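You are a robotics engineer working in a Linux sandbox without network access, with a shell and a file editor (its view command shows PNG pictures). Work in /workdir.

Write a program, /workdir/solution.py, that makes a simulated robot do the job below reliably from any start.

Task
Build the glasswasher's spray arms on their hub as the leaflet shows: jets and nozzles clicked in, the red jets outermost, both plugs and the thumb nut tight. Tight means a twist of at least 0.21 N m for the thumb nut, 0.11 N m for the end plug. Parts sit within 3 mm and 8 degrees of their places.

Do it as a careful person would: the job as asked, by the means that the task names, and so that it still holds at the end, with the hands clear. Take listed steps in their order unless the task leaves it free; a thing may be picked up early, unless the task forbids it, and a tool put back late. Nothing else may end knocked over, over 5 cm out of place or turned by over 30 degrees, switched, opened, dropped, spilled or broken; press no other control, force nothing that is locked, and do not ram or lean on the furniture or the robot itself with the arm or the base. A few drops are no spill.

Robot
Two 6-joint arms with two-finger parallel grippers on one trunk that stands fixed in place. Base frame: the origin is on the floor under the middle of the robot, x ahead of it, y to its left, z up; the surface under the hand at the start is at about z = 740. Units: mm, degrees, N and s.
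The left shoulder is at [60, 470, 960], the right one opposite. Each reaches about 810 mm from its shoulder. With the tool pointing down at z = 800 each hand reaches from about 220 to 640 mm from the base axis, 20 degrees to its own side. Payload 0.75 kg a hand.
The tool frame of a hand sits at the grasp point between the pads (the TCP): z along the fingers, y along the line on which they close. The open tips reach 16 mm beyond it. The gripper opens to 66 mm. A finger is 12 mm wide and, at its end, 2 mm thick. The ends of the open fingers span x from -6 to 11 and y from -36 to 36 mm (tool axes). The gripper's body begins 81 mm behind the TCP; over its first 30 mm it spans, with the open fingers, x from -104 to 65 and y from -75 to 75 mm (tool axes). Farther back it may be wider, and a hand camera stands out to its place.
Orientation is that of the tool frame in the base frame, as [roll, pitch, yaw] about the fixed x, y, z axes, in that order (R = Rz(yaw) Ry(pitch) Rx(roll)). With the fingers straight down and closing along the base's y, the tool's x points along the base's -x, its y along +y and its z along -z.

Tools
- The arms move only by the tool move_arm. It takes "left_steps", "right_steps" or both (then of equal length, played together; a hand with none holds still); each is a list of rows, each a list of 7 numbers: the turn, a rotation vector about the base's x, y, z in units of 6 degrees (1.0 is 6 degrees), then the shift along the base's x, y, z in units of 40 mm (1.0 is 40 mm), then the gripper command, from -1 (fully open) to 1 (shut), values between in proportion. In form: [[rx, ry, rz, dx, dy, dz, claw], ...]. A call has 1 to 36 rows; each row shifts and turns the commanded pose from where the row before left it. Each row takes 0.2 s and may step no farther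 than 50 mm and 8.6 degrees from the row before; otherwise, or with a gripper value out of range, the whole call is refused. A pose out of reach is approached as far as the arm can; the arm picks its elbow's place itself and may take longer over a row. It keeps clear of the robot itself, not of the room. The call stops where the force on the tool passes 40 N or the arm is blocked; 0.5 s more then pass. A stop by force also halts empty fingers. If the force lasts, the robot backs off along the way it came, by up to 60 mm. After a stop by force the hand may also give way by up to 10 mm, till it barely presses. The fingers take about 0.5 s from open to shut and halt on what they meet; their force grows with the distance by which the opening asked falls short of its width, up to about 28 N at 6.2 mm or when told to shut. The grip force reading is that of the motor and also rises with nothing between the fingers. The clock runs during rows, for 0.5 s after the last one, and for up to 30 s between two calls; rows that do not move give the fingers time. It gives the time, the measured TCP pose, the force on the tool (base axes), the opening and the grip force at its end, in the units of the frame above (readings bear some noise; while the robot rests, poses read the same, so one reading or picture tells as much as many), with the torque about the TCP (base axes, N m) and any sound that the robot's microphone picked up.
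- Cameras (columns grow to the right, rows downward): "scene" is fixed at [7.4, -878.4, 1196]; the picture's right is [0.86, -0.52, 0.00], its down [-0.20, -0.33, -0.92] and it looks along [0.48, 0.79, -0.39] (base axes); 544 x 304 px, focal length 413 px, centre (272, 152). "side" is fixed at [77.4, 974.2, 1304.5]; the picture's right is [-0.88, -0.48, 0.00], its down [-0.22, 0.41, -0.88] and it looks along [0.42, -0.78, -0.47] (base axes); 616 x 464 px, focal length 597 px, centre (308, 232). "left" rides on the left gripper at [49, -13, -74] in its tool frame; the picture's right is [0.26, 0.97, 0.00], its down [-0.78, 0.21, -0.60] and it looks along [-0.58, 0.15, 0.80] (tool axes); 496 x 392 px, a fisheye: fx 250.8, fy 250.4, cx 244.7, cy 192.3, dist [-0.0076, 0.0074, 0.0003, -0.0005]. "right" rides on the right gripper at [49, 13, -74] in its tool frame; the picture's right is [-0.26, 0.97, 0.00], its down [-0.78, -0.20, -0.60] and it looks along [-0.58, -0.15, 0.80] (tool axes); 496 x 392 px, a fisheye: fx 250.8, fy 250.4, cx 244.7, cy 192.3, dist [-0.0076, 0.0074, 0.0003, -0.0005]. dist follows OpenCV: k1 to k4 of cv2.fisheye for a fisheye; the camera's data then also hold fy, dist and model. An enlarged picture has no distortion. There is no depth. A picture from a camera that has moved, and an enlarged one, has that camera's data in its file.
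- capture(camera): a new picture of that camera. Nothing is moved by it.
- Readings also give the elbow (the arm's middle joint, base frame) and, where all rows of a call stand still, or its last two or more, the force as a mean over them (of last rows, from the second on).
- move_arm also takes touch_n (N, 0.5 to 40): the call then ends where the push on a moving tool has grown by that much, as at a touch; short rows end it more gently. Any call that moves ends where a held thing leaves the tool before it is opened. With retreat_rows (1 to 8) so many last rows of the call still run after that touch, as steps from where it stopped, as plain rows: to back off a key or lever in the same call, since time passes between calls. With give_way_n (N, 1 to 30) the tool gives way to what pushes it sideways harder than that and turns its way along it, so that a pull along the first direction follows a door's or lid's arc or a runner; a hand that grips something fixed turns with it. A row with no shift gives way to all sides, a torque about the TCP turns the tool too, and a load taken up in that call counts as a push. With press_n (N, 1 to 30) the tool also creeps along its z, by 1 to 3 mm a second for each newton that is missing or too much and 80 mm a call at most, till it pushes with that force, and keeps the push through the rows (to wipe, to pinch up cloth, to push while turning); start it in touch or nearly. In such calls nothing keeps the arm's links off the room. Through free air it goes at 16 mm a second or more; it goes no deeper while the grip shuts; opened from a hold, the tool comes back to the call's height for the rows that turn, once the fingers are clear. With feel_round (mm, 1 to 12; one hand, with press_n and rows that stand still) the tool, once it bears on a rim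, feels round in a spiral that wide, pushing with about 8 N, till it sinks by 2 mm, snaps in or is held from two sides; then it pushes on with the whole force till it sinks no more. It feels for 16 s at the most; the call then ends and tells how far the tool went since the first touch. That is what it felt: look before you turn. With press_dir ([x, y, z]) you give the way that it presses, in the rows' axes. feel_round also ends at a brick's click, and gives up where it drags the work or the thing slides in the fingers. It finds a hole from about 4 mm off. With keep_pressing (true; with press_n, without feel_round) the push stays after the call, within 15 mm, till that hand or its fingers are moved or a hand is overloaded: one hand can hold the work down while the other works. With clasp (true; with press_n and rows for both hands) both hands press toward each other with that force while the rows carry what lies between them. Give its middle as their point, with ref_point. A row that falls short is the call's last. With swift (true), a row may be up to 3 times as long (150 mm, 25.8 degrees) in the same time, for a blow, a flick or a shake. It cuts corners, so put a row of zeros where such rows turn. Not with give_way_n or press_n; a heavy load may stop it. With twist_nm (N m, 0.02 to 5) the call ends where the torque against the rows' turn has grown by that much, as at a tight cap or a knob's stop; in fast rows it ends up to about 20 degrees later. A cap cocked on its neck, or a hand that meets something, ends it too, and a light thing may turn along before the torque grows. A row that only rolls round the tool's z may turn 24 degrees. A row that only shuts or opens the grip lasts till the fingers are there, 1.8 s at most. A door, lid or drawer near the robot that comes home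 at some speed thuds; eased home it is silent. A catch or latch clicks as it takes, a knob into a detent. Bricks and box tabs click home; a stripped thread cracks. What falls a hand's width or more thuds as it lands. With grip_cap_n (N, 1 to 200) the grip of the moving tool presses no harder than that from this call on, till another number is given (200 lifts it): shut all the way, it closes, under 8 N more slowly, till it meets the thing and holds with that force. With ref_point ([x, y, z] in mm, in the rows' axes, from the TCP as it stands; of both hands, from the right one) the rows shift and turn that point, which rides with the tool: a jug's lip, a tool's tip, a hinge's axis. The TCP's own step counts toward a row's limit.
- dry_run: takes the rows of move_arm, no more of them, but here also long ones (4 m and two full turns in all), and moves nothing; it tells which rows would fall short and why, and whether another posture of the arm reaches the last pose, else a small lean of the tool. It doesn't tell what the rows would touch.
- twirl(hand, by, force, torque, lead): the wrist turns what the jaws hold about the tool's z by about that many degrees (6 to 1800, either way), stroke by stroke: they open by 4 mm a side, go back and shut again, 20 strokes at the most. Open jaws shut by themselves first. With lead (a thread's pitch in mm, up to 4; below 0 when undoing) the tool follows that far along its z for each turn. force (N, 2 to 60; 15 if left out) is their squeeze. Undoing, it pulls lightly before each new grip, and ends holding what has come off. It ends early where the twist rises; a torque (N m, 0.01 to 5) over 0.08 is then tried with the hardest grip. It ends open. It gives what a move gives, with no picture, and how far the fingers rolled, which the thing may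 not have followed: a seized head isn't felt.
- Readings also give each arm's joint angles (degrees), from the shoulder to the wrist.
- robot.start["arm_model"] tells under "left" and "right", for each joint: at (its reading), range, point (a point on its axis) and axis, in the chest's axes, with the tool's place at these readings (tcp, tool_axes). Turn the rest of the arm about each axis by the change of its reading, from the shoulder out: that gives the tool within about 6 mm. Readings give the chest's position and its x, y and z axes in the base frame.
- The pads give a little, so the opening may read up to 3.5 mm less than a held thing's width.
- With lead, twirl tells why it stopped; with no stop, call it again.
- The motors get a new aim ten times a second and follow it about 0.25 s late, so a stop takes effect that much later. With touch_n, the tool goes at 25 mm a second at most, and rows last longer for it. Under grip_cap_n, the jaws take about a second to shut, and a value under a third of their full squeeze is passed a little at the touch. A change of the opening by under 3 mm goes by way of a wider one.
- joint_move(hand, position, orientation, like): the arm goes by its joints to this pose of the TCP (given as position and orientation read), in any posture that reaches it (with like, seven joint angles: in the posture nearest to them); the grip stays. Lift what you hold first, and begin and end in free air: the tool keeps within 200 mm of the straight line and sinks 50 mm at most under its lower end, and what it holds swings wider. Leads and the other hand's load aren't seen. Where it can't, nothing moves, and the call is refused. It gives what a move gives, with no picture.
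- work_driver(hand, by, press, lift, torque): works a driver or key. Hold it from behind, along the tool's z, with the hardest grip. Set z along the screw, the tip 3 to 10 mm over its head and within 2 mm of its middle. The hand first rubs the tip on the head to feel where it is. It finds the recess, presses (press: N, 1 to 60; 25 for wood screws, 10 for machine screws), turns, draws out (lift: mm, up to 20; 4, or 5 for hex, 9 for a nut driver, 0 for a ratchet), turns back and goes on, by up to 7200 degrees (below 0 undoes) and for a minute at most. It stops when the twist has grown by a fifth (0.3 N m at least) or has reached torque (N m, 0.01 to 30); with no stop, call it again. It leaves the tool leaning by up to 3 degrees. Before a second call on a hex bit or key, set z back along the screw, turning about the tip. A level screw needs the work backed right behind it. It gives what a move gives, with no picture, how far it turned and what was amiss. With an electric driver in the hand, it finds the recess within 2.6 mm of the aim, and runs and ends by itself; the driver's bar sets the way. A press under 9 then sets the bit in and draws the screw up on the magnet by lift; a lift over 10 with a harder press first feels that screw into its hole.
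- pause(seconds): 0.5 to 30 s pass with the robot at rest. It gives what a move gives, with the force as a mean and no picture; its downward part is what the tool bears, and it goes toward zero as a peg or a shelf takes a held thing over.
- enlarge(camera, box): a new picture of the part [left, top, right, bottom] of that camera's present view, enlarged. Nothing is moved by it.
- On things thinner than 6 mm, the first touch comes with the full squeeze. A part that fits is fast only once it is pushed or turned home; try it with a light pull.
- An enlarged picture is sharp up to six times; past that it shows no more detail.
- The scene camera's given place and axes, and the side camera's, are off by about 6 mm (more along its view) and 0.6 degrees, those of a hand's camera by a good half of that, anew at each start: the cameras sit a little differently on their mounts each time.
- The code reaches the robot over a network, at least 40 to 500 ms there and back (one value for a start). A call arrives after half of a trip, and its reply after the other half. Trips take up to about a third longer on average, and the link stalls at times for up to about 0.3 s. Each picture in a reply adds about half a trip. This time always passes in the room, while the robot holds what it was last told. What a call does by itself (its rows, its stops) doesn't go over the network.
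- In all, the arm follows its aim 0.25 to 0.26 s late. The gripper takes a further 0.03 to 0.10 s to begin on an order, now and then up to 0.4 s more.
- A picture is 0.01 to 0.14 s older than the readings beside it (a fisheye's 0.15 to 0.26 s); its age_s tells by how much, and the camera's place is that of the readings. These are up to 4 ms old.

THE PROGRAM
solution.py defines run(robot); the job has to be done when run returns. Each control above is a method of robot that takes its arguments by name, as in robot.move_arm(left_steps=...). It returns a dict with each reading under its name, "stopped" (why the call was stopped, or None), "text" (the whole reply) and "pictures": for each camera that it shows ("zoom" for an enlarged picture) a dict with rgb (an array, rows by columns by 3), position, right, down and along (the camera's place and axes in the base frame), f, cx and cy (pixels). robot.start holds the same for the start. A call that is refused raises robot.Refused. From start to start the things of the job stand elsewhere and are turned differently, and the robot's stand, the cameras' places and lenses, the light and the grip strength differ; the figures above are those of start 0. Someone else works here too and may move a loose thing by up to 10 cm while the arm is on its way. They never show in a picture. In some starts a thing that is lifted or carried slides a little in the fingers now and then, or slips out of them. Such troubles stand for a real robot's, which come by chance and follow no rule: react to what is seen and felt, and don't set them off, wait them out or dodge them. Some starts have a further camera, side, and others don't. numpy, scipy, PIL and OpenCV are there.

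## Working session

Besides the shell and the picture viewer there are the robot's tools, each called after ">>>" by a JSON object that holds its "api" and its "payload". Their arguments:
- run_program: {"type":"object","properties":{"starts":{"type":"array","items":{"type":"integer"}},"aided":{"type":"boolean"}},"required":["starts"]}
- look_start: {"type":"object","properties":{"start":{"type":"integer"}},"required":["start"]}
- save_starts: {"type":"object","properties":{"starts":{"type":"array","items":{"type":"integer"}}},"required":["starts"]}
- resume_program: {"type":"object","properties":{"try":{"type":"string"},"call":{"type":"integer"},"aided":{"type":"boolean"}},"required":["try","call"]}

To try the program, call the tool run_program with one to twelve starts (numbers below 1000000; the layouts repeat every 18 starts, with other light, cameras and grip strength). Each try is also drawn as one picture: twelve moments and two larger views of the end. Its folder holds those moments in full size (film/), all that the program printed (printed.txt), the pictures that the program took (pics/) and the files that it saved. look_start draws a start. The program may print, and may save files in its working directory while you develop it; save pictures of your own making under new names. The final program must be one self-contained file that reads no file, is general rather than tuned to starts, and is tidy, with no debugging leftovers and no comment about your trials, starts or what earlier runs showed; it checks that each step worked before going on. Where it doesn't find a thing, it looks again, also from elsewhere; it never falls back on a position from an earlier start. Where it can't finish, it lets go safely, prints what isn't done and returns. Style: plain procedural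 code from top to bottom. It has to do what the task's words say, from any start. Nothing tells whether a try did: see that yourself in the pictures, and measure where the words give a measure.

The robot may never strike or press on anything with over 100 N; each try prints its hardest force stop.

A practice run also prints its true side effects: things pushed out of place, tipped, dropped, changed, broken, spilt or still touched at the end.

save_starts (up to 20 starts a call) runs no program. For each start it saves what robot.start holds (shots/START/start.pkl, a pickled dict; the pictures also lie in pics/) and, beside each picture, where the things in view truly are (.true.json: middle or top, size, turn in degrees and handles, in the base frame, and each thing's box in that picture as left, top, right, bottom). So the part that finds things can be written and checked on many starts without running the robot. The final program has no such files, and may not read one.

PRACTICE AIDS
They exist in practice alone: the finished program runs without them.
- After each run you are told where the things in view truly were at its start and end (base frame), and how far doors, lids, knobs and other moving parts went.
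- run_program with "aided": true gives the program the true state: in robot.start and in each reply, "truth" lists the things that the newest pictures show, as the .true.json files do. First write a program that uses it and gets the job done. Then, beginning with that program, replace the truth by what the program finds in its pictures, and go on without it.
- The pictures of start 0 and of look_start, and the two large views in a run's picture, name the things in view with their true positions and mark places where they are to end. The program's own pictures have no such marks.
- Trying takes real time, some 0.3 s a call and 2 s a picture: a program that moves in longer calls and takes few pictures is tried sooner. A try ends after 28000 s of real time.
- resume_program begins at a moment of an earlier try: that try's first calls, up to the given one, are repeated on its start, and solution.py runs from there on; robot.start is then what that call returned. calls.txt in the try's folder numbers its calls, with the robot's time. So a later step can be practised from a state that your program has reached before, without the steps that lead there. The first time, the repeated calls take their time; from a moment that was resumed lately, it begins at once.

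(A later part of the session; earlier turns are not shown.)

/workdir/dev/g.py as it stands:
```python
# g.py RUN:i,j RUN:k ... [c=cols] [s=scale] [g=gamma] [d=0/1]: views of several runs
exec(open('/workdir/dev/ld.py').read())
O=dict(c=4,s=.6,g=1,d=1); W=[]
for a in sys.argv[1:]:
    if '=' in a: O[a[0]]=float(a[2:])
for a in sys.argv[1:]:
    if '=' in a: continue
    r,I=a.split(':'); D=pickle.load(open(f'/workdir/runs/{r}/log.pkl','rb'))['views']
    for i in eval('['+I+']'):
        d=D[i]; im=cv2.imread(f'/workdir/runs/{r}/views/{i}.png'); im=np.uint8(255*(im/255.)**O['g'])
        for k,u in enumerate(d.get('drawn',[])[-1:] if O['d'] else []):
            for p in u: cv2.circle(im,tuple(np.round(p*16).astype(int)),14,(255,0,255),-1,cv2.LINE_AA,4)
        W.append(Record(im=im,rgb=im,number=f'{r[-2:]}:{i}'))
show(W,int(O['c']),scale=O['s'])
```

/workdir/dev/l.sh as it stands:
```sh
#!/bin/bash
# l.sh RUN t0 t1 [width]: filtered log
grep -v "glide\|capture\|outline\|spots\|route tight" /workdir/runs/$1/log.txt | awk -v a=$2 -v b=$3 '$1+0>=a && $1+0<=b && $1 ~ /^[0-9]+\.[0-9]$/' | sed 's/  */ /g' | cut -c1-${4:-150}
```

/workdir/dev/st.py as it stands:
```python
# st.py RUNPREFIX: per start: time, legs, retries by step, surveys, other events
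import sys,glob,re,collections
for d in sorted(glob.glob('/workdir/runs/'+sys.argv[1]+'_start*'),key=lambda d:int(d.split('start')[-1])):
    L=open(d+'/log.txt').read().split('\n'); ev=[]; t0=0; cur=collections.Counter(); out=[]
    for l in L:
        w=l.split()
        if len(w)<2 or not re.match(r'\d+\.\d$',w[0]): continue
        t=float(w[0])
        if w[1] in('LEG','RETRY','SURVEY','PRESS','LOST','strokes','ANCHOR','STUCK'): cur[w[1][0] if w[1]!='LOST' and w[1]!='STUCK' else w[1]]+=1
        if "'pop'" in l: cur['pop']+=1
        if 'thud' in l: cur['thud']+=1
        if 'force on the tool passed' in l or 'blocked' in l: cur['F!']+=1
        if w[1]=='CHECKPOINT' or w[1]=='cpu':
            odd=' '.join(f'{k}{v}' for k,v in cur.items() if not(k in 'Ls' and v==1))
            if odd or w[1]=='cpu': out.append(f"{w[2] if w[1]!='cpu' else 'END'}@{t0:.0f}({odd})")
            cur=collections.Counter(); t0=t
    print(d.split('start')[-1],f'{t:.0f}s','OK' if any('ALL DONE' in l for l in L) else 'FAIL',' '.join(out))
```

>>> {"api": "run_program", "payload": {"starts": [52,53,54,55,56,57,58,59,60,61,62,64]}}

```text
start 52: the program ran to its end; ended at 1277 s after 763 calls; force stops 0; side effects: none; picture: runs/035_start52/film.png
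truly, at the start (base frame, mm): spray arm hub middle [471.0, -297.0, 816.0], turned -119.0 degrees; scrap screen middle [555.0, -620.0, 757.0], turned -90.0 degrees; bearing ring middle [436.0, -8.0, 754.0], turned 172.0 degrees; wash arm middle [516.0, -104.0, 751.0], turned -173.0 degrees; spacer sleeve middle [389.0, 240.0, 753.0], turned -44.0 degrees; rinse arm middle [465.0, 89.0, 756.0], turned -90.0 degrees; thrust washer middle [609.0, 262.0, 744.0], turned -128.0 degrees; thumb nut middle [593.0, -500.0, 754.0], turned -71.0 degrees; wash jet middle [640.0, -493.0, 751.0], turned 138.0 degrees; wash jet middle [348.0, -782.0, 751.0], turned 101.0 degrees; wash jet middle [559.0, -446.0, 751.0], turned 154.0 degrees; wash jet middle [519.0, -726.0, 751.0], turned -13.0 degrees; drive jet middle [427.0, -453.0, 751.0], turned -111.0 degrees; drive jet middle [434.0, -730.0, 751.0], turned -74.0 degrees; end plug middle [284.0, -372.0, 756.0], turned -118.0 degrees; end plug middle [281.0, -430.0, 756.0], turned 164.0 degrees
truly, at the end (base frame, mm): spray arm hub middle [471.0, -297.0, 816.0], turned -119.0 degrees; scrap screen middle [471.0, -297.0, 766.0], turned -40.0 degrees; bearing ring middle [471.0, -297.0, 801.0], turned 170.0 degrees; wash arm middle [471.0, -297.0, 818.0], turned -119.0 degrees; spacer sleeve middle [471.0, -297.0, 842.0], turned -90.0 degrees; rinse arm middle [471.0, -297.0, 863.0], turned -119.0 degrees; thrust washer middle [471.0, -297.0, 875.0], turned 138.0 degrees; thumb nut middle [471.0, -297.0, 889.0], turned -46.0 degrees; wash jet middle [431.0, -367.0, 831.0], turned 154.0 degrees; wash jet middle [494.0, -255.0, 831.0], turned -174.0 degrees; wash jet middle [510.0, -227.0, 831.0], turned -162.0 degrees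; wash jet middle [447.0, -339.0, 831.0], turned 31.0 degrees; drive jet middle [526.0, -199.0, 831.0], turned -176.0 degrees; drive jet middle [416.0, -395.0, 831.0], turned -23.0 degrees; end plug middle [391.0, -438.0, 835.0], turned -123.0 degrees; end plug middle [550.0, -156.0, 835.0], turned 159.0 degrees
ALL DONE

start 53: the program ran to its end; ended at 1597 s after 899 calls; force stops 1, the hardest at 45 N; side effects: none; picture: runs/035_start53/film.png
truly, at the start (base frame, mm): spray arm hub middle [562.0, -186.0, 816.0], turned 109.0 degrees; scrap screen middle [555.0, -520.0, 757.0], turned -90.0 degrees; bearing ring middle [484.0, 20.0, 746.0], turned 43.0 degrees; wash arm middle [490.0, 115.0, 759.0], turned 0.0 degrees; spacer sleeve middle [461.0, 354.0, 753.0], turned 129.0 degrees; rinse arm middle [490.0, 190.0, 756.0], turned -90.0 degrees; thrust washer middle [523.0, 365.0, 744.0], turned 32.0 degrees; thumb nut middle [403.0, -656.0, 750.0], turned 59.0 degrees; wash jet middle [422.0, -320.0, 751.0], turned -167.0 degrees; wash jet middle [484.0, -378.0, 755.0], turned 109.0 degrees; wash jet middle [556.0, -632.0, 751.0], turned -39.0 degrees; wash jet middle [592.0, -409.0, 755.0], turned -153.0 degrees; drive jet middle [312.0, -185.0, 751.0], turned -105.0 degrees; drive jet middle [381.0, -327.0, 751.0], turned -116.0 degrees; end plug middle [329.0, -324.0, 756.0], turned -4.0 degrees; end plug middle [475.0, -656.0, 756.0], turned -84.0 degrees
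truly, at the end (base frame, mm): spray arm hub middle [492.0, -200.0, 816.0], turned 110.0 degrees; scrap screen middle [491.0, -200.0, 766.0], turned -153.0 degrees; bearing ring middle [491.0, -200.0, 801.0], turned -28.0 degrees; wash arm middle [492.0, -201.0, 818.0], turned 111.0 degrees; spacer sleeve middle [491.0, -200.0, 842.0], turned 50.0 degrees; rinse arm middle [492.0, -200.0, 863.0], turned 110.0 degrees; thrust washer middle [491.0, -200.0, 875.0], turned -46.0 degrees; thumb nut middle [492.0, -200.0, 889.0], turned 118.0 degrees; wash jet middle [475.0, -156.0, 831.0], turned -165.0 degrees; wash jet middle [521.0, -275.0, 831.0], turned 119.0 degrees; wash jet middle [509.0, -245.0, 831.0], turned 25.0 degrees; wash jet middle [463.0, -126.0, 831.0], turned -171.0 degrees; drive jet middle [452.0, -96.0, 831.0], turned -24.0 degrees; drive jet middle [532.0, -305.0, 831.0], turned -119.0 degrees; end plug middle [434.0, -49.0, 835.0], turned 41.0 degrees; end plug middle [550.0, -352.0, 835.0], turned -27.0 degrees
ALL DONE

start 54: the program ran to its end; ended at 161 s after 79 calls; force stops 0; side effects: sa screen is still touched; picture: runs/035_start54/film.png
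truly, at the start (base frame, mm): spray arm hub middle [501.0, 114.0, 816.0], turned 77.0 degrees; scrap screen middle [551.0, -278.0, 757.0], turned -90.0 degrees; bearing ring middle [695.0, 560.0, 746.0], turned -22.0 degrees; wash arm middle [509.0, 306.0, 759.0], turned -1.0 degrees; spacer sleeve middle [344.0, 477.0, 761.0], turned -119.0 degrees; rinse arm middle [511.0, 381.0, 756.0], turned -91.0 degrees; thrust washer middle [339.0, 149.0, 744.0], turned 96.0 degrees; thumb nut middle [268.0, -390.0, 750.0], turned 133.0 degrees; wash jet middle [581.0, -59.0, 751.0], turned 150.0 degrees; wash jet middle [322.0, -77.0, 751.0], turned -138.0 degrees; wash jet middle [276.0, 37.0, 751.0], turned 13.0 degrees; wash jet middle [321.0, 4.0, 751.0], turned 120.0 degrees; drive jet middle [481.0, -471.0, 751.0], turned -5.0 degrees; drive jet middle [599.0, -106.0, 751.0], turned -171.0 degrees; end plug middle [414.0, -117.0, 756.0], turned 150.0 degrees; end plug middle [522.0, -437.0, 756.0], turned 15.0 degrees
truly, at the end (base frame, mm): spray arm hub middle [453.0, 127.0, 816.0], turned 75.0 degrees; scrap screen middle [531.0, -237.0, 783.0], turned 139.0 degrees; bearing ring middle [695.0, 560.0, 746.0], turned -22.0 degrees; wash arm middle [509.0, 306.0, 759.0], turned -1.0 degrees; spacer sleeve middle [344.0, 477.0, 761.0], turned -119.0 degrees; rinse arm middle [511.0, 381.0, 756.0], turned -91.0 degrees; thrust washer middle [351.0, 221.0, 744.0], turned 102.0 degrees; thumb nut middle [268.0, -390.0, 750.0], turned 133.0 degrees; wash jet middle [581.0, -59.0, 751.0], turned 150.0 degrees; wash jet middle [322.0, -77.0, 751.0], turned -138.0 degrees; wash jet middle [276.0, 37.0, 751.0], turned 13.0 degrees; wash jet middle [321.0, 4.0,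 751.0], turned 120.0 degrees; drive jet middle [481.0, -471.0, 751.0], turned -5.0 degrees; drive jet middle [599.0, -106.0, 751.0], turned -171.0 degrees; end plug middle [414.0, -117.0, 756.0], turned 150.0 degrees; end plug middle [522.0, -437.0, 756.0], turned 15.0 degrees
ne)
    ~~~~~~~~~^^^^^^^^^^^^^^^^^^^^^^^^^^^^^^^^^^^^^^^^^
  File "solution.py", line 2199, in carry_out
    fit_on(hand, step)
    ~~~~~~^^^^^^^^^^^^
  File "solution.py", line 2158, in fit_on
    set_aside(hand)
    ~~~~~~~~~^^^^^^
  File "solution.py", line 1907, in set_aside
    raise RuntimeError(f"no place was found for the {part.kind}")
RuntimeError: no place was found for the scrap screen

start 55: the program ran to its end; ended at 2904 s after 1391 calls; force stops 0; side effects: sa jet1 on the floor; picture: runs/035_start55/film.png
truly, at the start (base frame, mm): spray arm hub middle [545.0, 0.0, 816.0], turned -90.0 degrees; scrap screen middle [605.0, -370.0, 757.0], turned -90.0 degrees; bearing ring middle [623.0, 162.0, 746.0], turned 68.0 degrees; wash arm middle [540.0, 265.0, 759.0], turned 0.0 degrees; spacer sleeve middle [539.0, 140.0, 753.0], turned -57.0 degrees; rinse arm middle [540.0, 340.0, 756.0], turned -90.0 degrees; thrust washer middle [339.0, 200.0, 744.0], turned 75.0 degrees; thumb nut middle [582.0, -507.0, 750.0], turned 11.0 degrees; wash jet middle [367.0, -259.0, 755.0], turned 58.0 degrees; wash jet middle [432.0, -148.0, 751.0], turned 72.0 degrees; wash jet middle [337.0, -393.0, 751.0], turned 15.0 degrees; wash jet middle [367.0, -309.0, 755.0], turned 89.0 degrees; drive jet middle [575.0, -191.0, 751.0], turned -94.0 degrees; drive jet middle [379.0, -44.0, 751.0], turned 122.0 degrees; end plug middle [525.0, -183.0, 756.0], turned 77.0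 degrees; end plug middle [546.0, -271.0, 760.0], turned -11.0 degrees
truly, at the end (base frame, mm): spray arm hub middle [397.0, 50.0, 816.0], turned -95.0 degrees; scrap screen middle [398.0, 50.0, 766.0], turned -71.0 degrees; bearing ring middle [397.0, 50.0, 801.0], turned 38.0 degrees; wash arm middle [397.0, 50.0, 818.0], turned -92.0 degrees; spacer sleeve middle [548.0, 178.0, 753.0], turned -62.0 degrees; rinse arm middle [540.0, 340.0, 756.0], turned -90.0 degrees; thrust washer middle [373.0, 510.0, 744.0], turned -170.0 degrees; thumb nut middle [582.0, -507.0, 750.0], turned 11.0 degrees; wash jet middle [394.0, -30.0, 831.0], turned -174.0 degrees; wash jet middle [131.0, -776.0, 11.0], turned -92.0 degrees; wash jet middle [401.0, 130.0, 831.0], turned -139.0 degrees; wash jet middle [395.0, 2.0, 831.0], turned 147.0 degrees; drive jet middle [402.0, 162.0, 831.0], turned -69.0 degrees; drive jet middle [392.0, -62.0, 831.0], turned 115.0 degrees; end plug middle [404.0, 212.0, 835.0], turned 75.0 degrees; end plug middle [390.0, -112.0, 835.0], turned 34.0 degrees
lution.py", line 200, in play
    reply = call("move_arm", **rows, **options)
  File "solution.py", line 138, in call
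    debug_call(name, arguments, reply)  #DBG
    ~~~~~~~~~~^^^^^^^^^^^^^^^^^^^^^^^^
  File "solution.py", line 2432, in debug_call
    if reply.get('time',0)>2900: raise TimeoutError('time cap')
                                 ^^^^^^^^^^^^^^^^^^^^^^^^^^^^^^
TimeoutError: time cap

start 56: the program ran to its end; ended at 1658 s after 939 calls; force stops 2, the hardest at 45 N; side effects: none; picture: runs/035_start56/film.png
truly, at the start (base frame, mm): spray arm hub middle [557.0, -203.0, 816.0], turned 8.0 degrees; scrap screen middle [555.0, -520.0, 757.0], turned -90.0 degrees; bearing ring middle [465.0, 20.0, 746.0], turned -133.0 degrees; wash arm middle [490.0, 115.0, 759.0], turned 0.0 degrees; spacer sleeve middle [574.0, 253.0, 761.0], turned 111.0 degrees; rinse arm middle [490.0, 190.0, 756.0], turned -90.0 degrees; thrust washer middle [392.0, 352.0, 744.0], turned 5.0 degrees; thumb nut middle [358.0, -336.0, 750.0], turned 18.0 degrees; wash jet middle [663.0, -351.0, 751.0], turned -156.0 degrees; wash jet middle [316.0, -114.0, 751.0], turned -143.0 degrees; wash jet middle [287.0, -400.0, 751.0], turned 2.0 degrees; wash jet middle [362.0, -667.0, 751.0], turned -152.0 degrees; drive jet middle [643.0, -402.0, 751.0], turned -15.0 degrees; drive jet middle [549.0, -334.0, 751.0], turned 127.0 degrees; end plug middle [316.0, -648.0, 756.0], turned 168.0 degrees; end plug middle [495.0, -404.0, 760.0], turned -77.0 degrees
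truly, at the end (base frame, mm): spray arm hub middle [398.0, -230.0, 816.0], turned 12.0 degrees; scrap screen middle [398.0, -229.0, 766.0], turned -157.0 degrees; bearing ring middle [397.0, -230.0, 801.0], turned -103.0 degrees; wash arm middle [398.0, -230.0, 818.0], turned 10.0 degrees; spacer sleeve middle [398.0, -230.0, 842.0], turned 64.0 degrees; rinse arm middle [398.0, -230.0, 863.0], turned 12.0 degrees; thrust washer middle [392.0, 352.0, 744.0], turned 5.0 degrees; thumb nut middle [307.0, -40.0, 750.0], turned -18.0 degrees; wash jet middle [477.0, -217.0, 831.0], turned -134.0 degrees; wash jet middle [350.0, -238.0, 831.0], turned -153.0 degrees; wash jet middle [319.0, -243.0, 831.0], turned 41.0 degrees; wash jet middle [445.0, -222.0, 831.0], turned -83.0 degrees; drive jet middle [508.0, -211.0, 831.0], turned 13.0 degrees; drive jet middle [287.0, -248.0, 831.0], turned 159.0 degrees; end plug middle [558.0, -203.0, 835.0], turned -122.0 degrees; end plug middle [238.0, -257.0, 835.0], turned -26.0 degrees
Traceback (most recent call last):
  File "solution.py", line 2400, in guarded
    try: fn(robot)
         ~~^^^^^^^
  File "solution.py", line 2459, in main
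    build()
    ~~~~~^^
  File "solution.py", line 2367, in build
    raise RuntimeError(f"the {STEPS[step][0]} could not be fitted")
RuntimeError: the nozzle could not be fitted

start 57: the program ran to its end; ended at 2900 s after 1579 calls; force stops 1, the hardest at 40 N; side effects: none; picture: runs/035_start57/film.png
truly, at the start (base frame, mm): spray arm hub middle [457.0, 28.0, 816.0], turned -83.0 degrees; scrap screen middle [555.0, -320.0, 757.0], turned -90.0 degrees; bearing ring middle [526.0, 448.0, 754.0], turned 5.0 degrees; wash arm middle [490.0, 315.0, 759.0], turned 0.0 degrees; spacer sleeve middle [565.0, 181.0, 753.0], turned -173.0 degrees; rinse arm middle [479.0, 596.0, 748.0], turned 90.0 degrees; thrust washer middle [634.0, 374.0, 752.0], turned -97.0 degrees; thumb nut middle [635.0, 63.0, 750.0], turned -61.0 degrees; wash jet middle [532.0, -417.0, 749.0], turned 133.0 degrees; wash jet middle [671.0, -273.0, 751.0], turned 140.0 degrees; wash jet middle [523.0, -129.0, 751.0], turned -150.0 degrees; wash jet middle [281.0, -341.0, 751.0], turned 102.0 degrees; drive jet middle [438.0, -439.0, 751.0], turned 24.0 degrees; drive jet middle [421.0, -132.0, 751.0], turned 73.0 degrees; end plug middle [294.0, -101.0, 756.0], turned 71.0 degrees; end plug middle [312.0, -186.0, 760.0], turned -100.0 degrees
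truly, at the end (base frame, mm): spray arm hub middle [423.0, 62.0, 816.0], turned -82.0 degrees; scrap screen middle [424.0, 62.0, 766.0], turned 10.0 degrees; bearing ring middle [423.0, 62.0, 801.0], turned -52.0 degrees; wash arm middle [423.0, 62.0, 818.0], turned -82.0 degrees; spacer sleeve middle [424.0, 62.0, 842.0], turned 179.0 degrees; rinse arm middle [424.0, 62.0, 863.0], turned 99.0 degrees; thrust washer middle [423.0, 63.0, 875.0], turned -130.0 degrees; thumb nut middle [634.0, 63.0, 750.0], turned -61.0 degrees; wash jet middle [412.0, 141.0, 831.0], turned 115.0 degrees; wash jet middle [417.0, 109.0, 831.0], turned -115.0 degrees; wash jet middle [430.0, 14.0, 831.0], turned 169.0 degrees; wash jet middle [435.0, -17.0, 831.0], turned 21.0 degrees; drive jet middle [408.0, 173.0, 831.0], turned 104.0 degrees; drive jet middle [439.0, -49.0, 831.0], turned 75.0 degrees; end plug middle [446.0, -99.0, 835.0], turned 72.0 degrees; end plug middle [401.0, 222.0, 835.0], turned -115.0 degrees
lution.py", line 200, in play
    reply = call("move_arm", **rows, **options)
  File "solution.py", line 138, in call
    debug_call(name, arguments, reply)  #DBG
    ~~~~~~~~~~^^^^^^^^^^^^^^^^^^^^^^^^
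  File "solution.py", line 2432, in debug_call
    if reply.get('time',0)>2900: raise TimeoutError('time cap')
                                 ^^^^^^^^^^^^^^^^^^^^^^^^^^^^^^
TimeoutError: time cap

start 58: the program ran to its end; ended at 1507 s after 909 calls; force stops 0; side effects: none; picture: runs/035_start58/film.png
truly, at the start (base frame, mm): spray arm hub middle [501.0, 55.0, 816.0], turned -92.0 degrees; scrap screen middle [555.0, -320.0, 757.0], turned -90.0 degrees; bearing ring middle [667.0, 342.0, 754.0], turned -31.0 degrees; wash arm middle [645.0, 62.0, 751.0], turned -89.0 degrees; spacer sleeve middle [400.0, 354.0, 761.0], turned 5.0 degrees; rinse arm middle [478.0, 509.0, 756.0], turned 81.0 degrees; thrust washer middle [345.0, 129.0, 744.0], turned -180.0 degrees; thumb nut middle [406.0, -116.0, 750.0], turned 36.0 degrees; wash jet middle [599.0, -206.0, 755.0], turned 126.0 degrees; wash jet middle [331.0, 7.0, 751.0], turned 123.0 degrees; wash jet middle [335.0, -77.0, 751.0], turned -13.0 degrees; wash jet middle [398.0, 53.0, 751.0], turned 64.0 degrees; drive jet middle [382.0, 6.0, 751.0], turned 116.0 degrees; drive jet middle [271.0, -335.0, 751.0], turned -29.0 degrees; end plug middle [277.0, -405.0, 756.0], turned -52.0 degrees; end plug middle [352.0, -132.0, 752.0], turned -170.0 degrees
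truly, at the end (base frame, mm): spray arm hub middle [396.0, 93.0, 816.0], turned -85.0 degrees; scrap screen middle [396.0, 93.0, 766.0], turned -91.0 degrees; bearing ring middle [396.0, 93.0, 801.0], turned -71.0 degrees; wash arm middle [396.0, 93.0, 818.0], turned -88.0 degrees; spacer sleeve middle [396.0, 93.0, 842.0], turned -32.0 degrees; rinse arm middle [396.0, 93.0, 863.0], turned 96.0 degrees; thrust washer middle [396.0, 94.0, 875.0], turned 105.0 degrees; thumb nut middle [396.0, 93.0, 889.0], turned 101.0 degrees; wash jet middle [393.0, 173.0, 831.0], turned -178.0 degrees; wash jet middle [394.0, 141.0, 831.0], turned 136.0 degrees; wash jet middle [399.0, 13.0, 831.0], turned -19.0 degrees; wash jet middle [398.0, 45.0, 831.0], turned 47.0 degrees; drive jet middle [401.0, -19.0, 831.0], turned 92.0 degrees; drive jet middle [391.0, 205.0, 831.0], turned 60.0 degrees; end plug middle [403.0, -69.0, 835.0], turned -2.0 degrees; end plug middle [389.0, 255.0, 835.0], turned -64.0 degrees
ALL DONE

start 59: the program ran to its end; ended at 1502 s after 893 calls; force stops 0; side effects: none; picture: runs/035_start59/film.png
truly, at the start (base frame, mm): spray arm hub middle [435.0, 169.0, 816.0], turned 91.0 degrees; scrap screen middle [555.0, -220.0, 757.0], turned -90.0 degrees; bearing ring middle [619.0, 569.0, 754.0], turned 165.0 degrees; wash arm middle [651.0, 160.0, 751.0], turned -95.0 degrees; spacer sleeve middle [356.0, 327.0, 753.0], turned -36.0 degrees; rinse arm middle [488.0, 507.0, 756.0], turned -90.0 degrees; thrust washer middle [660.0, 495.0, 752.0], turned 118.0 degrees; thumb nut middle [574.0, 45.0, 750.0], turned 148.0 degrees; wash jet middle [583.0, 108.0, 751.0], turned -20.0 degrees; wash jet middle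 [516.0, -130.0, 755.0], turned 156.0 degrees; wash jet middle [483.0, -355.0, 751.0], turned 109.0 degrees; wash jet middle [305.0, -331.0, 751.0], turned 82.0 degrees; drive jet middle [312.0, 61.0, 751.0], turned 167.0 degrees; drive jet middle [314.0, -212.0, 755.0], turned -41.0 degrees; end plug middle [347.0, -1.0, 756.0], turned 113.0 degrees; end plug middle [286.0, -105.0, 756.0], turned 34.0 degrees
truly, at the end (base frame, mm): spray arm hub middle [445.0, 99.0, 816.0], turned 90.0 degrees; scrap screen middle [444.0, 99.0, 766.0], turned -24.0 degrees; bearing ring middle [444.0, 100.0, 801.0], turned 113.0 degrees; wash arm middle [444.0, 100.0, 818.0], turned -92.0 degrees; spacer sleeve middle [445.0, 100.0, 842.0], turned -66.0 degrees; rinse arm middle [444.0, 100.0, 863.0], turned -89.0 degrees; thrust washer middle [444.0, 100.0, 875.0], turned 59.0 degrees; thumb nut middle [445.0, 99.0, 889.0], turned 154.0 degrees; wash jet middle [446.0, 148.0, 831.0], turned 84.0 degrees; wash jet middle [443.0, 52.0, 831.0], turned 159.0 degrees; wash jet middle [442.0, 20.0, 831.0], turned 162.0 degrees; wash jet middle [447.0, 180.0, 831.0], turned 132.0 degrees; drive jet middle [441.0, -12.0, 831.0], turned 160.0 degrees; drive jet middle [448.0, 212.0, 831.0], turned 46.0 degrees; end plug middle [439.0, -62.0, 835.0], turned 111.0 degrees; end plug middle [450.0, 261.0, 835.0], turned 92.0 degrees
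ALL DONE

start 60: the program ran to its end; ended at 1557 s after 978 calls; force stops 0; side effects: none; picture: runs/035_start60/film.png
truly, at the start (base frame, mm): spray arm hub middle [565.0, 150.0, 816.0], turned -23.0 degrees; scrap screen middle [605.0, -270.0, 757.0], turned -90.0 degrees; bearing ring middle [544.0, 511.0, 754.0], turned 7.0 degrees; wash arm middle [540.0, 365.0, 759.0], turned 0.0 degrees; spacer sleeve middle [583.0, 602.0, 753.0], turned -107.0 degrees; rinse arm middle [540.0, 440.0, 756.0], turned -90.0 degrees; thrust washer middle [432.0, 496.0, 752.0], turned -47.0 degrees; thumb nut middle [670.0, -79.0, 750.0], turned 98.0 degrees; wash jet middle [515.0, 6.0, 751.0], turned -133.0 degrees; wash jet middle [365.0, -241.0, 753.0], turned 75.0 degrees; wash jet middle [412.0, -60.0, 751.0], turned 59.0 degrees; wash jet middle [451.0, -72.0, 751.0], turned 75.0 degrees; drive jet middle [338.0, -285.0, 751.0], turned -31.0 degrees; drive jet middle [341.0, 14.0, 751.0], turned 146.0 degrees; end plug middle [383.0, -410.0, 756.0], turned 83.0 degrees; end plug middle [741.0, -213.0, 756.0], turned -145.0 degrees
truly, at the end (base frame, mm): spray arm hub middle [432.0, 200.0, 816.0], turned -18.0 degrees; scrap screen middle [432.0, 200.0, 766.0], turned -107.0 degrees; bearing ring middle [432.0, 200.0, 801.0], turned -33.0 degrees; wash arm middle [432.0, 200.0, 818.0], turned -20.0 degrees; spacer sleeve middle [432.0, 200.0, 842.0], turned -150.0 degrees; rinse arm middle [432.0, 200.0, 863.0], turned 162.0 degrees; thrust washer middle [431.0, 200.0, 875.0], turned -71.0 degrees; thumb nut middle [432.0, 200.0, 889.0], turned 109.0 degrees; wash jet middle [477.0, 184.0, 831.0], turned -109.0 degrees; wash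 jet middle [356.0, 227.0, 831.0], turned -174.0 degrees; wash jet middle [507.0, 173.0, 831.0], turned 64.0 degrees; wash jet middle [386.0, 216.0, 831.0], turned 133.0 degrees; drive jet middle [326.0, 238.0, 831.0], turned 34.0 degrees; drive jet middle [537.0, 162.0, 831.0], turned 176.0 degrees; end plug middle [584.0, 145.0, 835.0], turned 147.0 degrees; end plug middle [279.0, 255.0, 835.0], turned -131.0 degrees
ALL DONE

start 61: the program ran to its end; ended at 1366 s after 851 calls; force stops 0; side effects: none; picture: runs/035_start61/film.png
truly, at the start (base frame, mm): spray arm hub middle [564.0, 45.0, 816.0], turned -73.0 degrees; scrap screen middle [543.0, -309.0, 757.0], turned -8.0 degrees; bearing ring middle [561.0, 218.0, 746.0], turned -145.0 degrees; wash arm middle [473.0, 346.0, 759.0], turned -4.0 degrees; spacer sleeve middle [336.0, 170.0, 753.0], turned 46.0 degrees; rinse arm middle [477.0, 421.0, 756.0], turned -94.0 degrees; thrust washer middle [462.0, 202.0, 744.0], turned 135.0 degrees; thumb nut middle [316.0, -123.0, 750.0], turned -158.0 degrees; wash jet middle [673.0, -185.0, 751.0], turned -128.0 degrees; wash jet middle [591.0, -185.0, 755.0], turned 13.0 degrees; wash jet middle [469.0, -177.0, 756.0], turned 78.0 degrees; wash jet middle [346.0, 107.0, 751.0], turned -133.0 degrees; drive jet middle [420.0, -419.0, 751.0], turned 108.0 degrees; drive jet middle [540.0, -136.0, 751.0], turned 130.0 degrees; end plug middle [407.0, -131.0, 756.0], turned -91.0 degrees; end plug middle [355.0, -49.0, 756.0], turned -159.0 degrees
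truly, at the end (base frame, mm): spray arm hub middle [395.0, 92.0, 816.0], turned -74.0 degrees; scrap screen middle [395.0, 93.0, 766.0], turned -15.0 degrees; bearing ring middle [395.0, 93.0, 801.0], turned 174.0 degrees; wash arm middle [395.0, 92.0, 818.0], turned -74.0 degrees; spacer sleeve middle [396.0, 93.0, 842.0], turned 53.0 degrees; rinse arm middle [395.0, 92.0, 863.0], turned -73.0 degrees; thrust washer middle [395.0, 93.0, 875.0], turned 134.0 degrees; thumb nut middle [395.0, 92.0, 889.0], turned -146.0 degrees; wash jet middle [373.0, 169.0, 831.0], turned -78.0 degrees; wash jet middle [408.0, 46.0, 831.0], turned 34.0 degrees; wash jet middle [417.0, 15.0, 831.0], turned 84.0 degrees; wash jet middle [382.0, 139.0, 831.0], turned -44.0 degrees; drive jet middle [365.0, 200.0, 831.0], turned -178.0 degrees; drive jet middle [426.0, -15.0, 831.0], turned 148.0 degrees; end plug middle [351.0, 248.0, 835.0], turned 134.0 degrees; end plug middle [439.0, -63.0, 835.0], turned -154.0 degrees
ALL DONE

start 62: the program ran to its end; ended at 1644 s after 835 calls; force stops 0; side effects: none; picture: runs/035_start62/film.png
truly, at the start (base frame, mm): spray arm hub middle [496.0, 166.0, 816.0], turned -96.0 degrees; scrap screen middle [555.0, -270.0, 757.0], turned -90.0 degrees; bearing ring middle [543.0, 598.0, 746.0], turned 150.0 degrees; wash arm middle [653.0, 121.0, 751.0], turned -95.0 degrees; spacer sleeve middle [456.0, 374.0, 761.0], turned -171.0 degrees; rinse arm middle [490.0, 440.0, 756.0], turned -90.0 degrees; thrust washer middle [439.0, 501.0, 752.0], turned -152.0 degrees; thumb nut middle [380.0, 105.0, 750.0], turned 103.0 degrees; wash jet middle [398.0, -302.0, 758.0], turned -28.0 degrees; wash jet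 middle [528.0, -138.0, 755.0], turned -131.0 degrees; wash jet middle [653.0, -344.0, 751.0], turned -163.0 degrees; wash jet middle [290.0, -144.0, 751.0], turned -109.0 degrees; drive jet middle [375.0, -382.0, 751.0], turned -141.0 degrees; drive jet middle [484.0, -163.0, 755.0], turned 117.0 degrees; end plug middle [702.0, -163.0, 756.0], turned 22.0 degrees; end plug middle [273.0, -188.0, 756.0], turned 67.0 degrees
truly, at the end (base frame, mm): spray arm hub middle [363.0, 155.0, 816.0], turned -96.0 degrees; scrap screen middle [362.0, 154.0, 766.0], turned -89.0 degrees; bearing ring middle [362.0, 155.0, 801.0], turned 92.0 degrees; wash arm middle [362.0, 155.0, 818.0], turned -96.0 degrees; spacer sleeve middle [362.0, 155.0, 842.0], turned 143.0 degrees; rinse arm middle [362.0, 155.0, 863.0], turned -94.0 degrees; thrust washer middle [362.0, 155.0, 875.0], turned -157.0 degrees; thumb nut middle [363.0, 155.0, 889.0], turned 107.0 degrees; wash jet middle [371.0, 235.0, 831.0], turned -93.0 degrees; wash jet middle [353.0, 76.0, 831.0], turned -107.0 degrees; wash jet middle [357.0, 107.0, 831.0], turned -108.0 degrees; wash jet middle [368.0, 203.0, 831.0], turned -97.0 degrees; drive jet middle [375.0, 266.0, 831.0], turned -155.0 degrees; drive jet middle [350.0, 44.0, 831.0], turned 179.0 degrees; end plug middle [381.0, 316.0, 835.0], turned 161.0 degrees; end plug middle [344.0, -6.0, 835.0], turned 92.0 degrees
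ALL DONE

start 64: the program ran to its end; ended at 1748 s after 974 calls; force stops 0; side effects: none; picture: runs/035_start64/film.png
truly, at the start (base frame, mm): spray arm hub middle [572.0, 144.0, 816.0], turned -49.0 degrees; scrap screen middle [555.0, -220.0, 757.0], turned -90.0 degrees; bearing ring middle [503.0, 323.0, 746.0], turned 28.0 degrees; wash arm middle [512.0, 435.0, 759.0], turned -2.0 degrees; spacer sleeve middle [338.0, 277.0, 753.0], turned 98.0 degrees; rinse arm middle [515.0, 510.0, 756.0], turned -92.0 degrees; thrust washer middle [335.0, 204.0, 744.0], turned -64.0 degrees; thumb nut middle [361.0, 72.0, 750.0], turned -135.0 degrees; wash jet middle [303.0, 66.0, 751.0], turned -23.0 degrees; wash jet middle [667.0, -85.0, 751.0], turned 15.0 degrees; wash jet middle [514.0, -99.0, 755.0], turned 48.0 degrees; wash jet middle [434.0, -26.0, 751.0], turned -105.0 degrees; drive jet middle [404.0, -397.0, 751.0], turned 7.0 degrees; drive jet middle [372.0, -305.0, 751.0], turned -39.0 degrees; end plug middle [579.0, -331.0, 756.0], turned -101.0 degrees; end plug middle [332.0, -29.0, 756.0], turned -18.0 degrees
truly, at the end (base frame, mm): spray arm hub middle [412.0, 255.0, 816.0], turned -55.0 degrees; scrap screen middle [412.0, 255.0, 766.0], turned -74.0 degrees; bearing ring middle [412.0, 256.0, 801.0], turned 16.0 degrees; wash arm middle [412.0, 256.0, 818.0], turned -58.0 degrees; spacer sleeve middle [411.0, 255.0, 842.0], turned 84.0 degrees; rinse arm middle [412.0, 256.0, 863.0], turned -55.0 degrees; thrust washer middle [411.0, 256.0, 875.0], turned -36.0 degrees; thumb nut middle [412.0, 255.0, 889.0], turned 155.0 degrees; wash jet middle [437.0, 215.0, 831.0], turned 40.0 degrees; wash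 jet middle [369.0, 323.0, 831.0], turned 113.0 degrees; wash jet middle [455.0, 188.0, 831.0], turned 89.0 degrees; wash jet middle [386.0, 296.0, 831.0], turned -73.0 degrees; drive jet middle [472.0, 161.0, 831.0], turned 81.0 degrees; drive jet middle [352.0, 350.0, 831.0], turned -27.0 degrees; end plug middle [325.0, 392.0, 835.0], turned -4.0 degrees; end plug middle [499.0, 119.0, 835.0], turned 21.0 degrees
ALL DONE
```

```bash
cd /workdir; cp -r dev/src dev/src_035; python3 dev/st.py 035; grep -v glide runs/035_start54/log.txt | cut -c1-200 | tail -n 52 | head -n 40
```

```text
52 1277s OK survey@0(S1) 11@712(L2) 12@767(L2) 17@951(L2) END@1271()
53 1597s OK survey@0(S1) site@60(L3 F!1) 1@249(L2) 2@310(L2) 5@700(L2 S1) 6@804(L2) 11@954(L2) 12@1016(L2) 15@1147(R1 F!1) 17@1243(L2) END@1592()
54 160s FAIL survey@0(S1) site@60(L2) END@123()
55 2904s FAIL survey@0(S1) site@64(L7 S1) 4@622(L2) 6@865(L2) 7@920(L2 R1) 9@1026(L6 thud1 S1) 5@1407(L2 pop1 P1) 6@1480(P1) 7@1508(P1) END@1534(P1 L6 S6)
56 1658s FAIL survey@0(S1) site@56(L3) 2@228(L3) 4@471(L2 S1) 11@872(L2) 12@927(L2) 14@1019(L2) END@1098(L24 F!2 S2 STUCK2)
57 2900s FAIL survey@0(S1) site@62(L2) 6@613(L2) 7@673(L2) 10@783(L3 F!1) END@1126(L19 S19)
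58 1507s OK survey@0(S1) site@54(L8) 2@342(L3) 3@405(L2) 6@763(L2) 10@891(L2) 14@1018(L2) 15@1063(L2) 16@1131(L2) END@1502()
59 1502s OK survey@0(S1) site@55(L3) 2@231(L5 S1) 6@766(L2) 10@911(L2) 15@1087(L2) END@1496()
60 1557s OK survey@0(S1) 0@99(L4) 3@255(L2) 4@522(L2) 6@739(L2) 10@879(L4) 14@1050(L2) 15@1096(L2) 16@1161(R2) 18@1254(L2) END@1553()
61 1366s OK survey@0(S1) site@55(L6) 0@216(R1) 6@692(L2) 9@802(L2) 15@974(L2) END@1361()
62 1644s OK survey@0(S1) site@67(L2) 2@242(L4) 4@545(L2) 6@799(L2) 10@974(L3) 15@1193(L2) END@1638()
64 1748s OK survey@0(S1) site@60(L5) 0@203(L5) 4@568(L2) 5@777(L2) 6@842(L2) 8@936(L2) 9@996(L2) 10@1059(L2) 14@1214(L2) 15@1278(L2) 17@1392(L2) END@1743()
  59.6 LEG None thrust washer [340. 152. 740.] left [  0.   0. 312.   0.]  to [350. 220. 740.] cost 0.39
  88.0   inspect thrust washer v 22 [338.3 147.8 738.5] d [-1.7 -4.2 -1.5] tilt 1.68 sup 0.88 0.92
  92.7   grip 28.6 33.1
  96.3   held v 23 [ 0.4  0.6 -0.5] [-0.3 -0.1 -0. ] sup 0.65 toll 0.0
 103.6   inspect thrust washer v 24 [350.2 220.4 738.5] d [ 0.3 -0.6 -1.1] tilt 1.59 sup 0.87 0.92
 103.6 LEG None hub [500.  114.1 740. ] left [ 45.   0. 264.   0.] slide to [450. 120. 740.] cost 2.4
 108.2   inspect hub v 25 [500.4 112.  740.2] d [ 0.4 -2.1  0.2] tilt 0.16 sup 0.65 
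 113.3   grip 35.4 32.8
 123.4   inspect hub v 26 [452.4 125.7 740.1] d [ 0.1  0.7 -0.1] tilt 0.19 sup 0.67 
 123.4 site (np.float64(3.047470281305505), array([452.4, 125.7, 740.1])) [0.1]
 123.4 CHECKPOINT site call 62
 123.4 LEG 0 scrap screen [ 549.3 -277.1  742.4] right [45.  0. 84.  0.]  to [452.4 125.7 752.1] cost 3.58
 134.3   inspect scrap screen v 27 [ 549.8 -276.2  743. ] d [0.5 0.9 0.6] tilt 0.25 sup 0.64 
 139.0   grip 45.9 32.6
 144.9   held v 28 [ 0.2  1.  -0.2] [-0.3  0.3  0.2] sup 0.59 toll 0.0
 144.9   vantage [ inf  inf  inf  inf  inf  inf  inf  inf -6.3 -3.  -0.6 -1.  -0.2 -0.2 -4.5 -5.9 -4.4  inf]
 147.9   carrier v 29 [453.5 128.5 739.3] d [ 1.2  2.8 -0.7] [-0.2  0.  -0.1] sup 0.59 312
 153.8 UNSETTLED 67.46
 154.8   aside [ 540. -240.  744.] 0.0 [np.float64(2.3208231406154827), np.float64(1.5321547851024306)]
 154.8 route tight [844. 844. 844. 276. 276.]
 160.3   held v 31 [  6.6  -0.5 -10.6] [ 0.3 34.8 -1.4] sup 0.32 toll 0.0
 160.3   aside [ 540. -240.  744.] 0.0 [np.float64(0.9200965035252799), np.float64(inf)]
 160.3   aside [ 540. -240.  744.] 0.0 [np.float64(0.9200965035252799), np.float64(inf)]
 160.3   aside [ 540. -240.  744.] 0.0 [np.float64(0.9200965035252799), np.float64(inf)]
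 160.3   aside [ 540. -240.  744.] 0.0 [np.float64(0.9200965035252799), np.float64(inf)]
 160.3 Traceback (most recent call last):
  File "solution.py", line 2400, in guarded
    try: fn(robot)
         ~~^^^^^^^
  File "solution.py", line 2459, in main
    build()
    ~~~~~^^
  File "solution.py", line 2369, in build
    if work_on(step):
       ~~~~~~~^^^^^^
  File "solution.py", line 2356, in work_on
    bring(step)
    ~~~~~^^^^^^
  File "solution.py", line 2340, in bring
    carry_out(leg, step if leg.goal is seat else None)
```

```bash
cd /workdir; dev/l.sh 035_start54 139 161 200 ; sed -n '/ 139.0 /,/160.3/p' runs/035_start54/log.txt | grep glide; tail -n 22 runs/035_start54/calls.txt | cut -c1-220; python3 dev/g.py 035_start54:28,29,30,31 c=4 s=0.6
```

```text
 139.0 grip 45.9 32.6
 144.9 held v 28 [ 0.2 1. -0.2] [-0.3 0.3 0.2] sup 0.59 toll 0.0
 144.9 vantage [ inf inf inf inf inf inf inf inf -6.3 -3. -0.6 -1. -0.2 -0.2 -4.5 -5.9 -4.4 inf]
 147.9 carrier v 29 [453.5 128.5 739.3] d [ 1.2 2.8 -0.7] [-0.2 0. -0.1] sup 0.59 312
 153.8 UNSETTLED 67.46
 154.8 aside [ 540. -240. 744.] 0.0 [np.float64(2.3208231406154827), np.float64(1.5321547851024306)]
 160.3 held v 31 [ 6.6 -0.5 -10.6] [ 0.3 34.8 -1.4] sup 0.32 toll 0.0
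 160.3 aside [ 540. -240. 744.] 0.0 [np.float64(0.9200965035252799), np.float64(inf)]
 160.3 aside [ 540. -240. 744.] 0.0 [np.float64(0.9200965035252799), np.float64(inf)]
 160.3 aside [ 540. -240. 744.] 0.0 [np.float64(0.9200965035252799), np.float64(inf)]
 160.3 aside [ 540. -240. 744.] 0.0 [np.float64(0.9200965035252799), np.float64(inf)]
 160.3 Traceback (most recent call last):
 160.3 cpu 21.41 MB 250 wall 236.41
 140.3       glide [-0.6 -0.5 -1.7] F [ 5.   0.3 -3.2] 
 147.9       glide [-1.4 -1.2 -7.5] F [ 4.   8.2 -1.6] 
 150.7       glide [-53.3  27.7  -8.4] F [-15.7  -8.7  -1. ] 
 153.8       glide [-46.9  42.7  49.1] F [-11.3   1.1  19.2] 
58 117.8 s move_arm
59 119.3 s move_arm
60 121.5 s move_arm
61 123.4 s move_arm
62 123.6 s enlarge
63 129.4 s move_arm
64 134.3 s move_arm
65 134.5 s enlarge
66 136.2 s move_arm
67 137.5 s move_arm
68 139.0 s move_arm
69 140.3 s move_arm
70 144.9 s move_arm
71 145.1 s enlarge
72 147.9 s move_arm
73 148.1 s enlarge
74 148.3 s enlarge
75 150.7 s move_arm
76 153.8 s move_arm
77 154.8 s joint_move
78 160.3 s move_arm
79 160.5 s enlarge
```

View /workdir/dev/o.png

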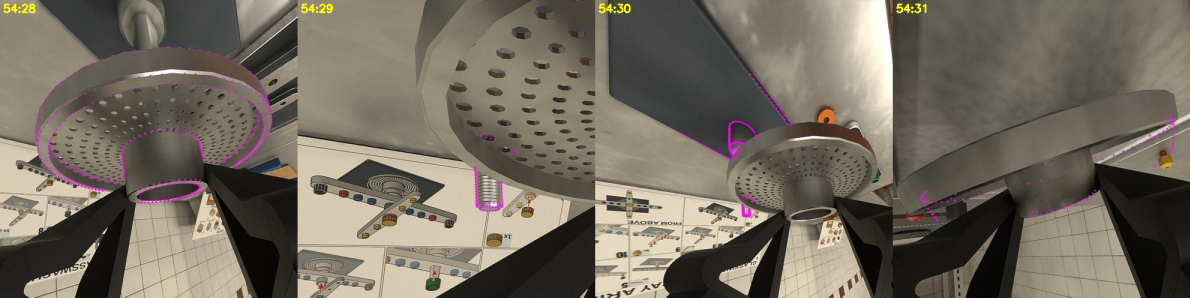

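```bash
cd /workdir; dev/l.sh 035_start55 1026 1410 170 | head -n 120
```

```text
1026.4 carrier v 152 [398. 48.7 809.8] d [-0.2 -0.2 2.3] [ 0.3 -0. -0.1] sup 0.73 769
1026.4 seated? 8 v 154 [ 0.6 -0. -0.4] tilt 0.06 sup 0.81 toll 0.0
1026.4 CHECKPOINT 8 call 538
1026.4 LEG 9 blue jet [ 347. -190. 749.7] right [52.5 3.5 48. 0. ] to [386.3 -30.5 822.9] cost 9.96
1040.6 inspect blue jet v 155 [ 346.8 -190.1 751.3] d [-0.2 -0.1 1.7] tilt 90.35 sup 0.66 0.83
1048.5 grip 0.0 22.6
1050.0 move_arm {'heard': 'thud, thud'}
1051.8 LEG None blue jet [ 346.8 -190.1 751.3] right [90. 0. 36. 0.] to [ 338.6 -180. 749. ] cost 10.6
1064.0 inspect blue jet v 156 [ 365.1 -184.5 740.6] d [ 18.3 5.5 -10.8] tilt 3.54 sup 0.0 0.08
1067.5 inspect blue jet v 157 [ 361.1 -196.9 768.1] d [14.4 -6.9 16.7] tilt 153.34 sup 0.0 0.09
1067.5 SURVEY
1290.4 LEG 9 blue jet [ 366. -260. 744.] right [7.5 3.5 0. 0. ] to [387. -29. 820.9] cost 0.66
1309.3 inspect blue jet v 224 [ 365.4 -259.8 769.2] d [-0.6 0.2 25.2] tilt 179.01 sup 0.53 0.89
1309.3 LEG None blue jet [ 365.4 -259.8 769.2] right [135. 3.5 0. 0. ] to [ 358.1 -188.1 749. ] cost 17.62
1318.2 inspect blue jet v 225 [ 365.8 -259.7 768. ] d [ 0.5 0.1 -1.2] tilt 179.04 sup 0.6 0.74
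1326.7 grip 16.4 28.7
1333.9 held v 226 [-0.5 0.6 0.3] [-0.3 -1.3 -0.3] sup 0.5 toll 0.0
1342.9 inspect blue jet v 227 [ 362. -182.2 750.8] d [ 4.5 5.3 -0.5] tilt 90.09 sup 0.54 0.82
1342.9 LEG 9 blue jet [ 362. -182.2 750.8] right [ 37.5 3.5 336. 12. ] to [387. -29. 820.9] cost 5.75
1354.2 inspect blue jet v 228 [ 363.4 -183.2 749.5] d [ 1.4 -1. -1.3] tilt 89.9 sup 0.73 0.88
1361.2 UNSETTLED 4.05
1364.0 LEG 9 blue jet [ 363.4 -183.2 749.5] right [-45. 3.5 168. 0. ] to [387. -29. 820.9] cost 6.31
1375.0 inspect blue jet v 229 [ 364.2 -182.9 751.2] d [0.8 0.3 1.7] tilt 90.17 sup 0.9 0.76
1383.1 grip 16.4 29.2
1393.7 held v 230 [-1.2 0.5 0.2] [-0.1 0.8 -0.1] sup 0.87 toll 0.0
1393.7 carrier v 231 [396.5 47.3 809.4] d [-2. -2.8 2. ] [0.5 0. 2.7] sup 0.73 825
1401.3 at 0 0 [-0. -0.1 1.3] [-0.2 0.3 2.9]
1402.3 move_arm {'heard': 'snap'}
1402.3 at 0 3 [ 0.1 -0.6 -2. ] snap [-1.5 -2.7 3.6]
1406.8 carrier v 233 [396.6 48. 809.1] d [0.1 0.7 1.7] [ 0.4 -0.1 0.1] sup 0.74 1370
1406.8 seated? 9 v 235 [ 0.1 -0.2 -0.3] tilt 0.27 sup 0.94 toll 0.0
1406.8 CHECKPOINT 9 call 707
1406.8 LEG 10 blue jet [404.4 127.5 823.1] left [ 15. 3.5 216. 0. ] to [404.4 127.5 823.1] cost 0.59
```

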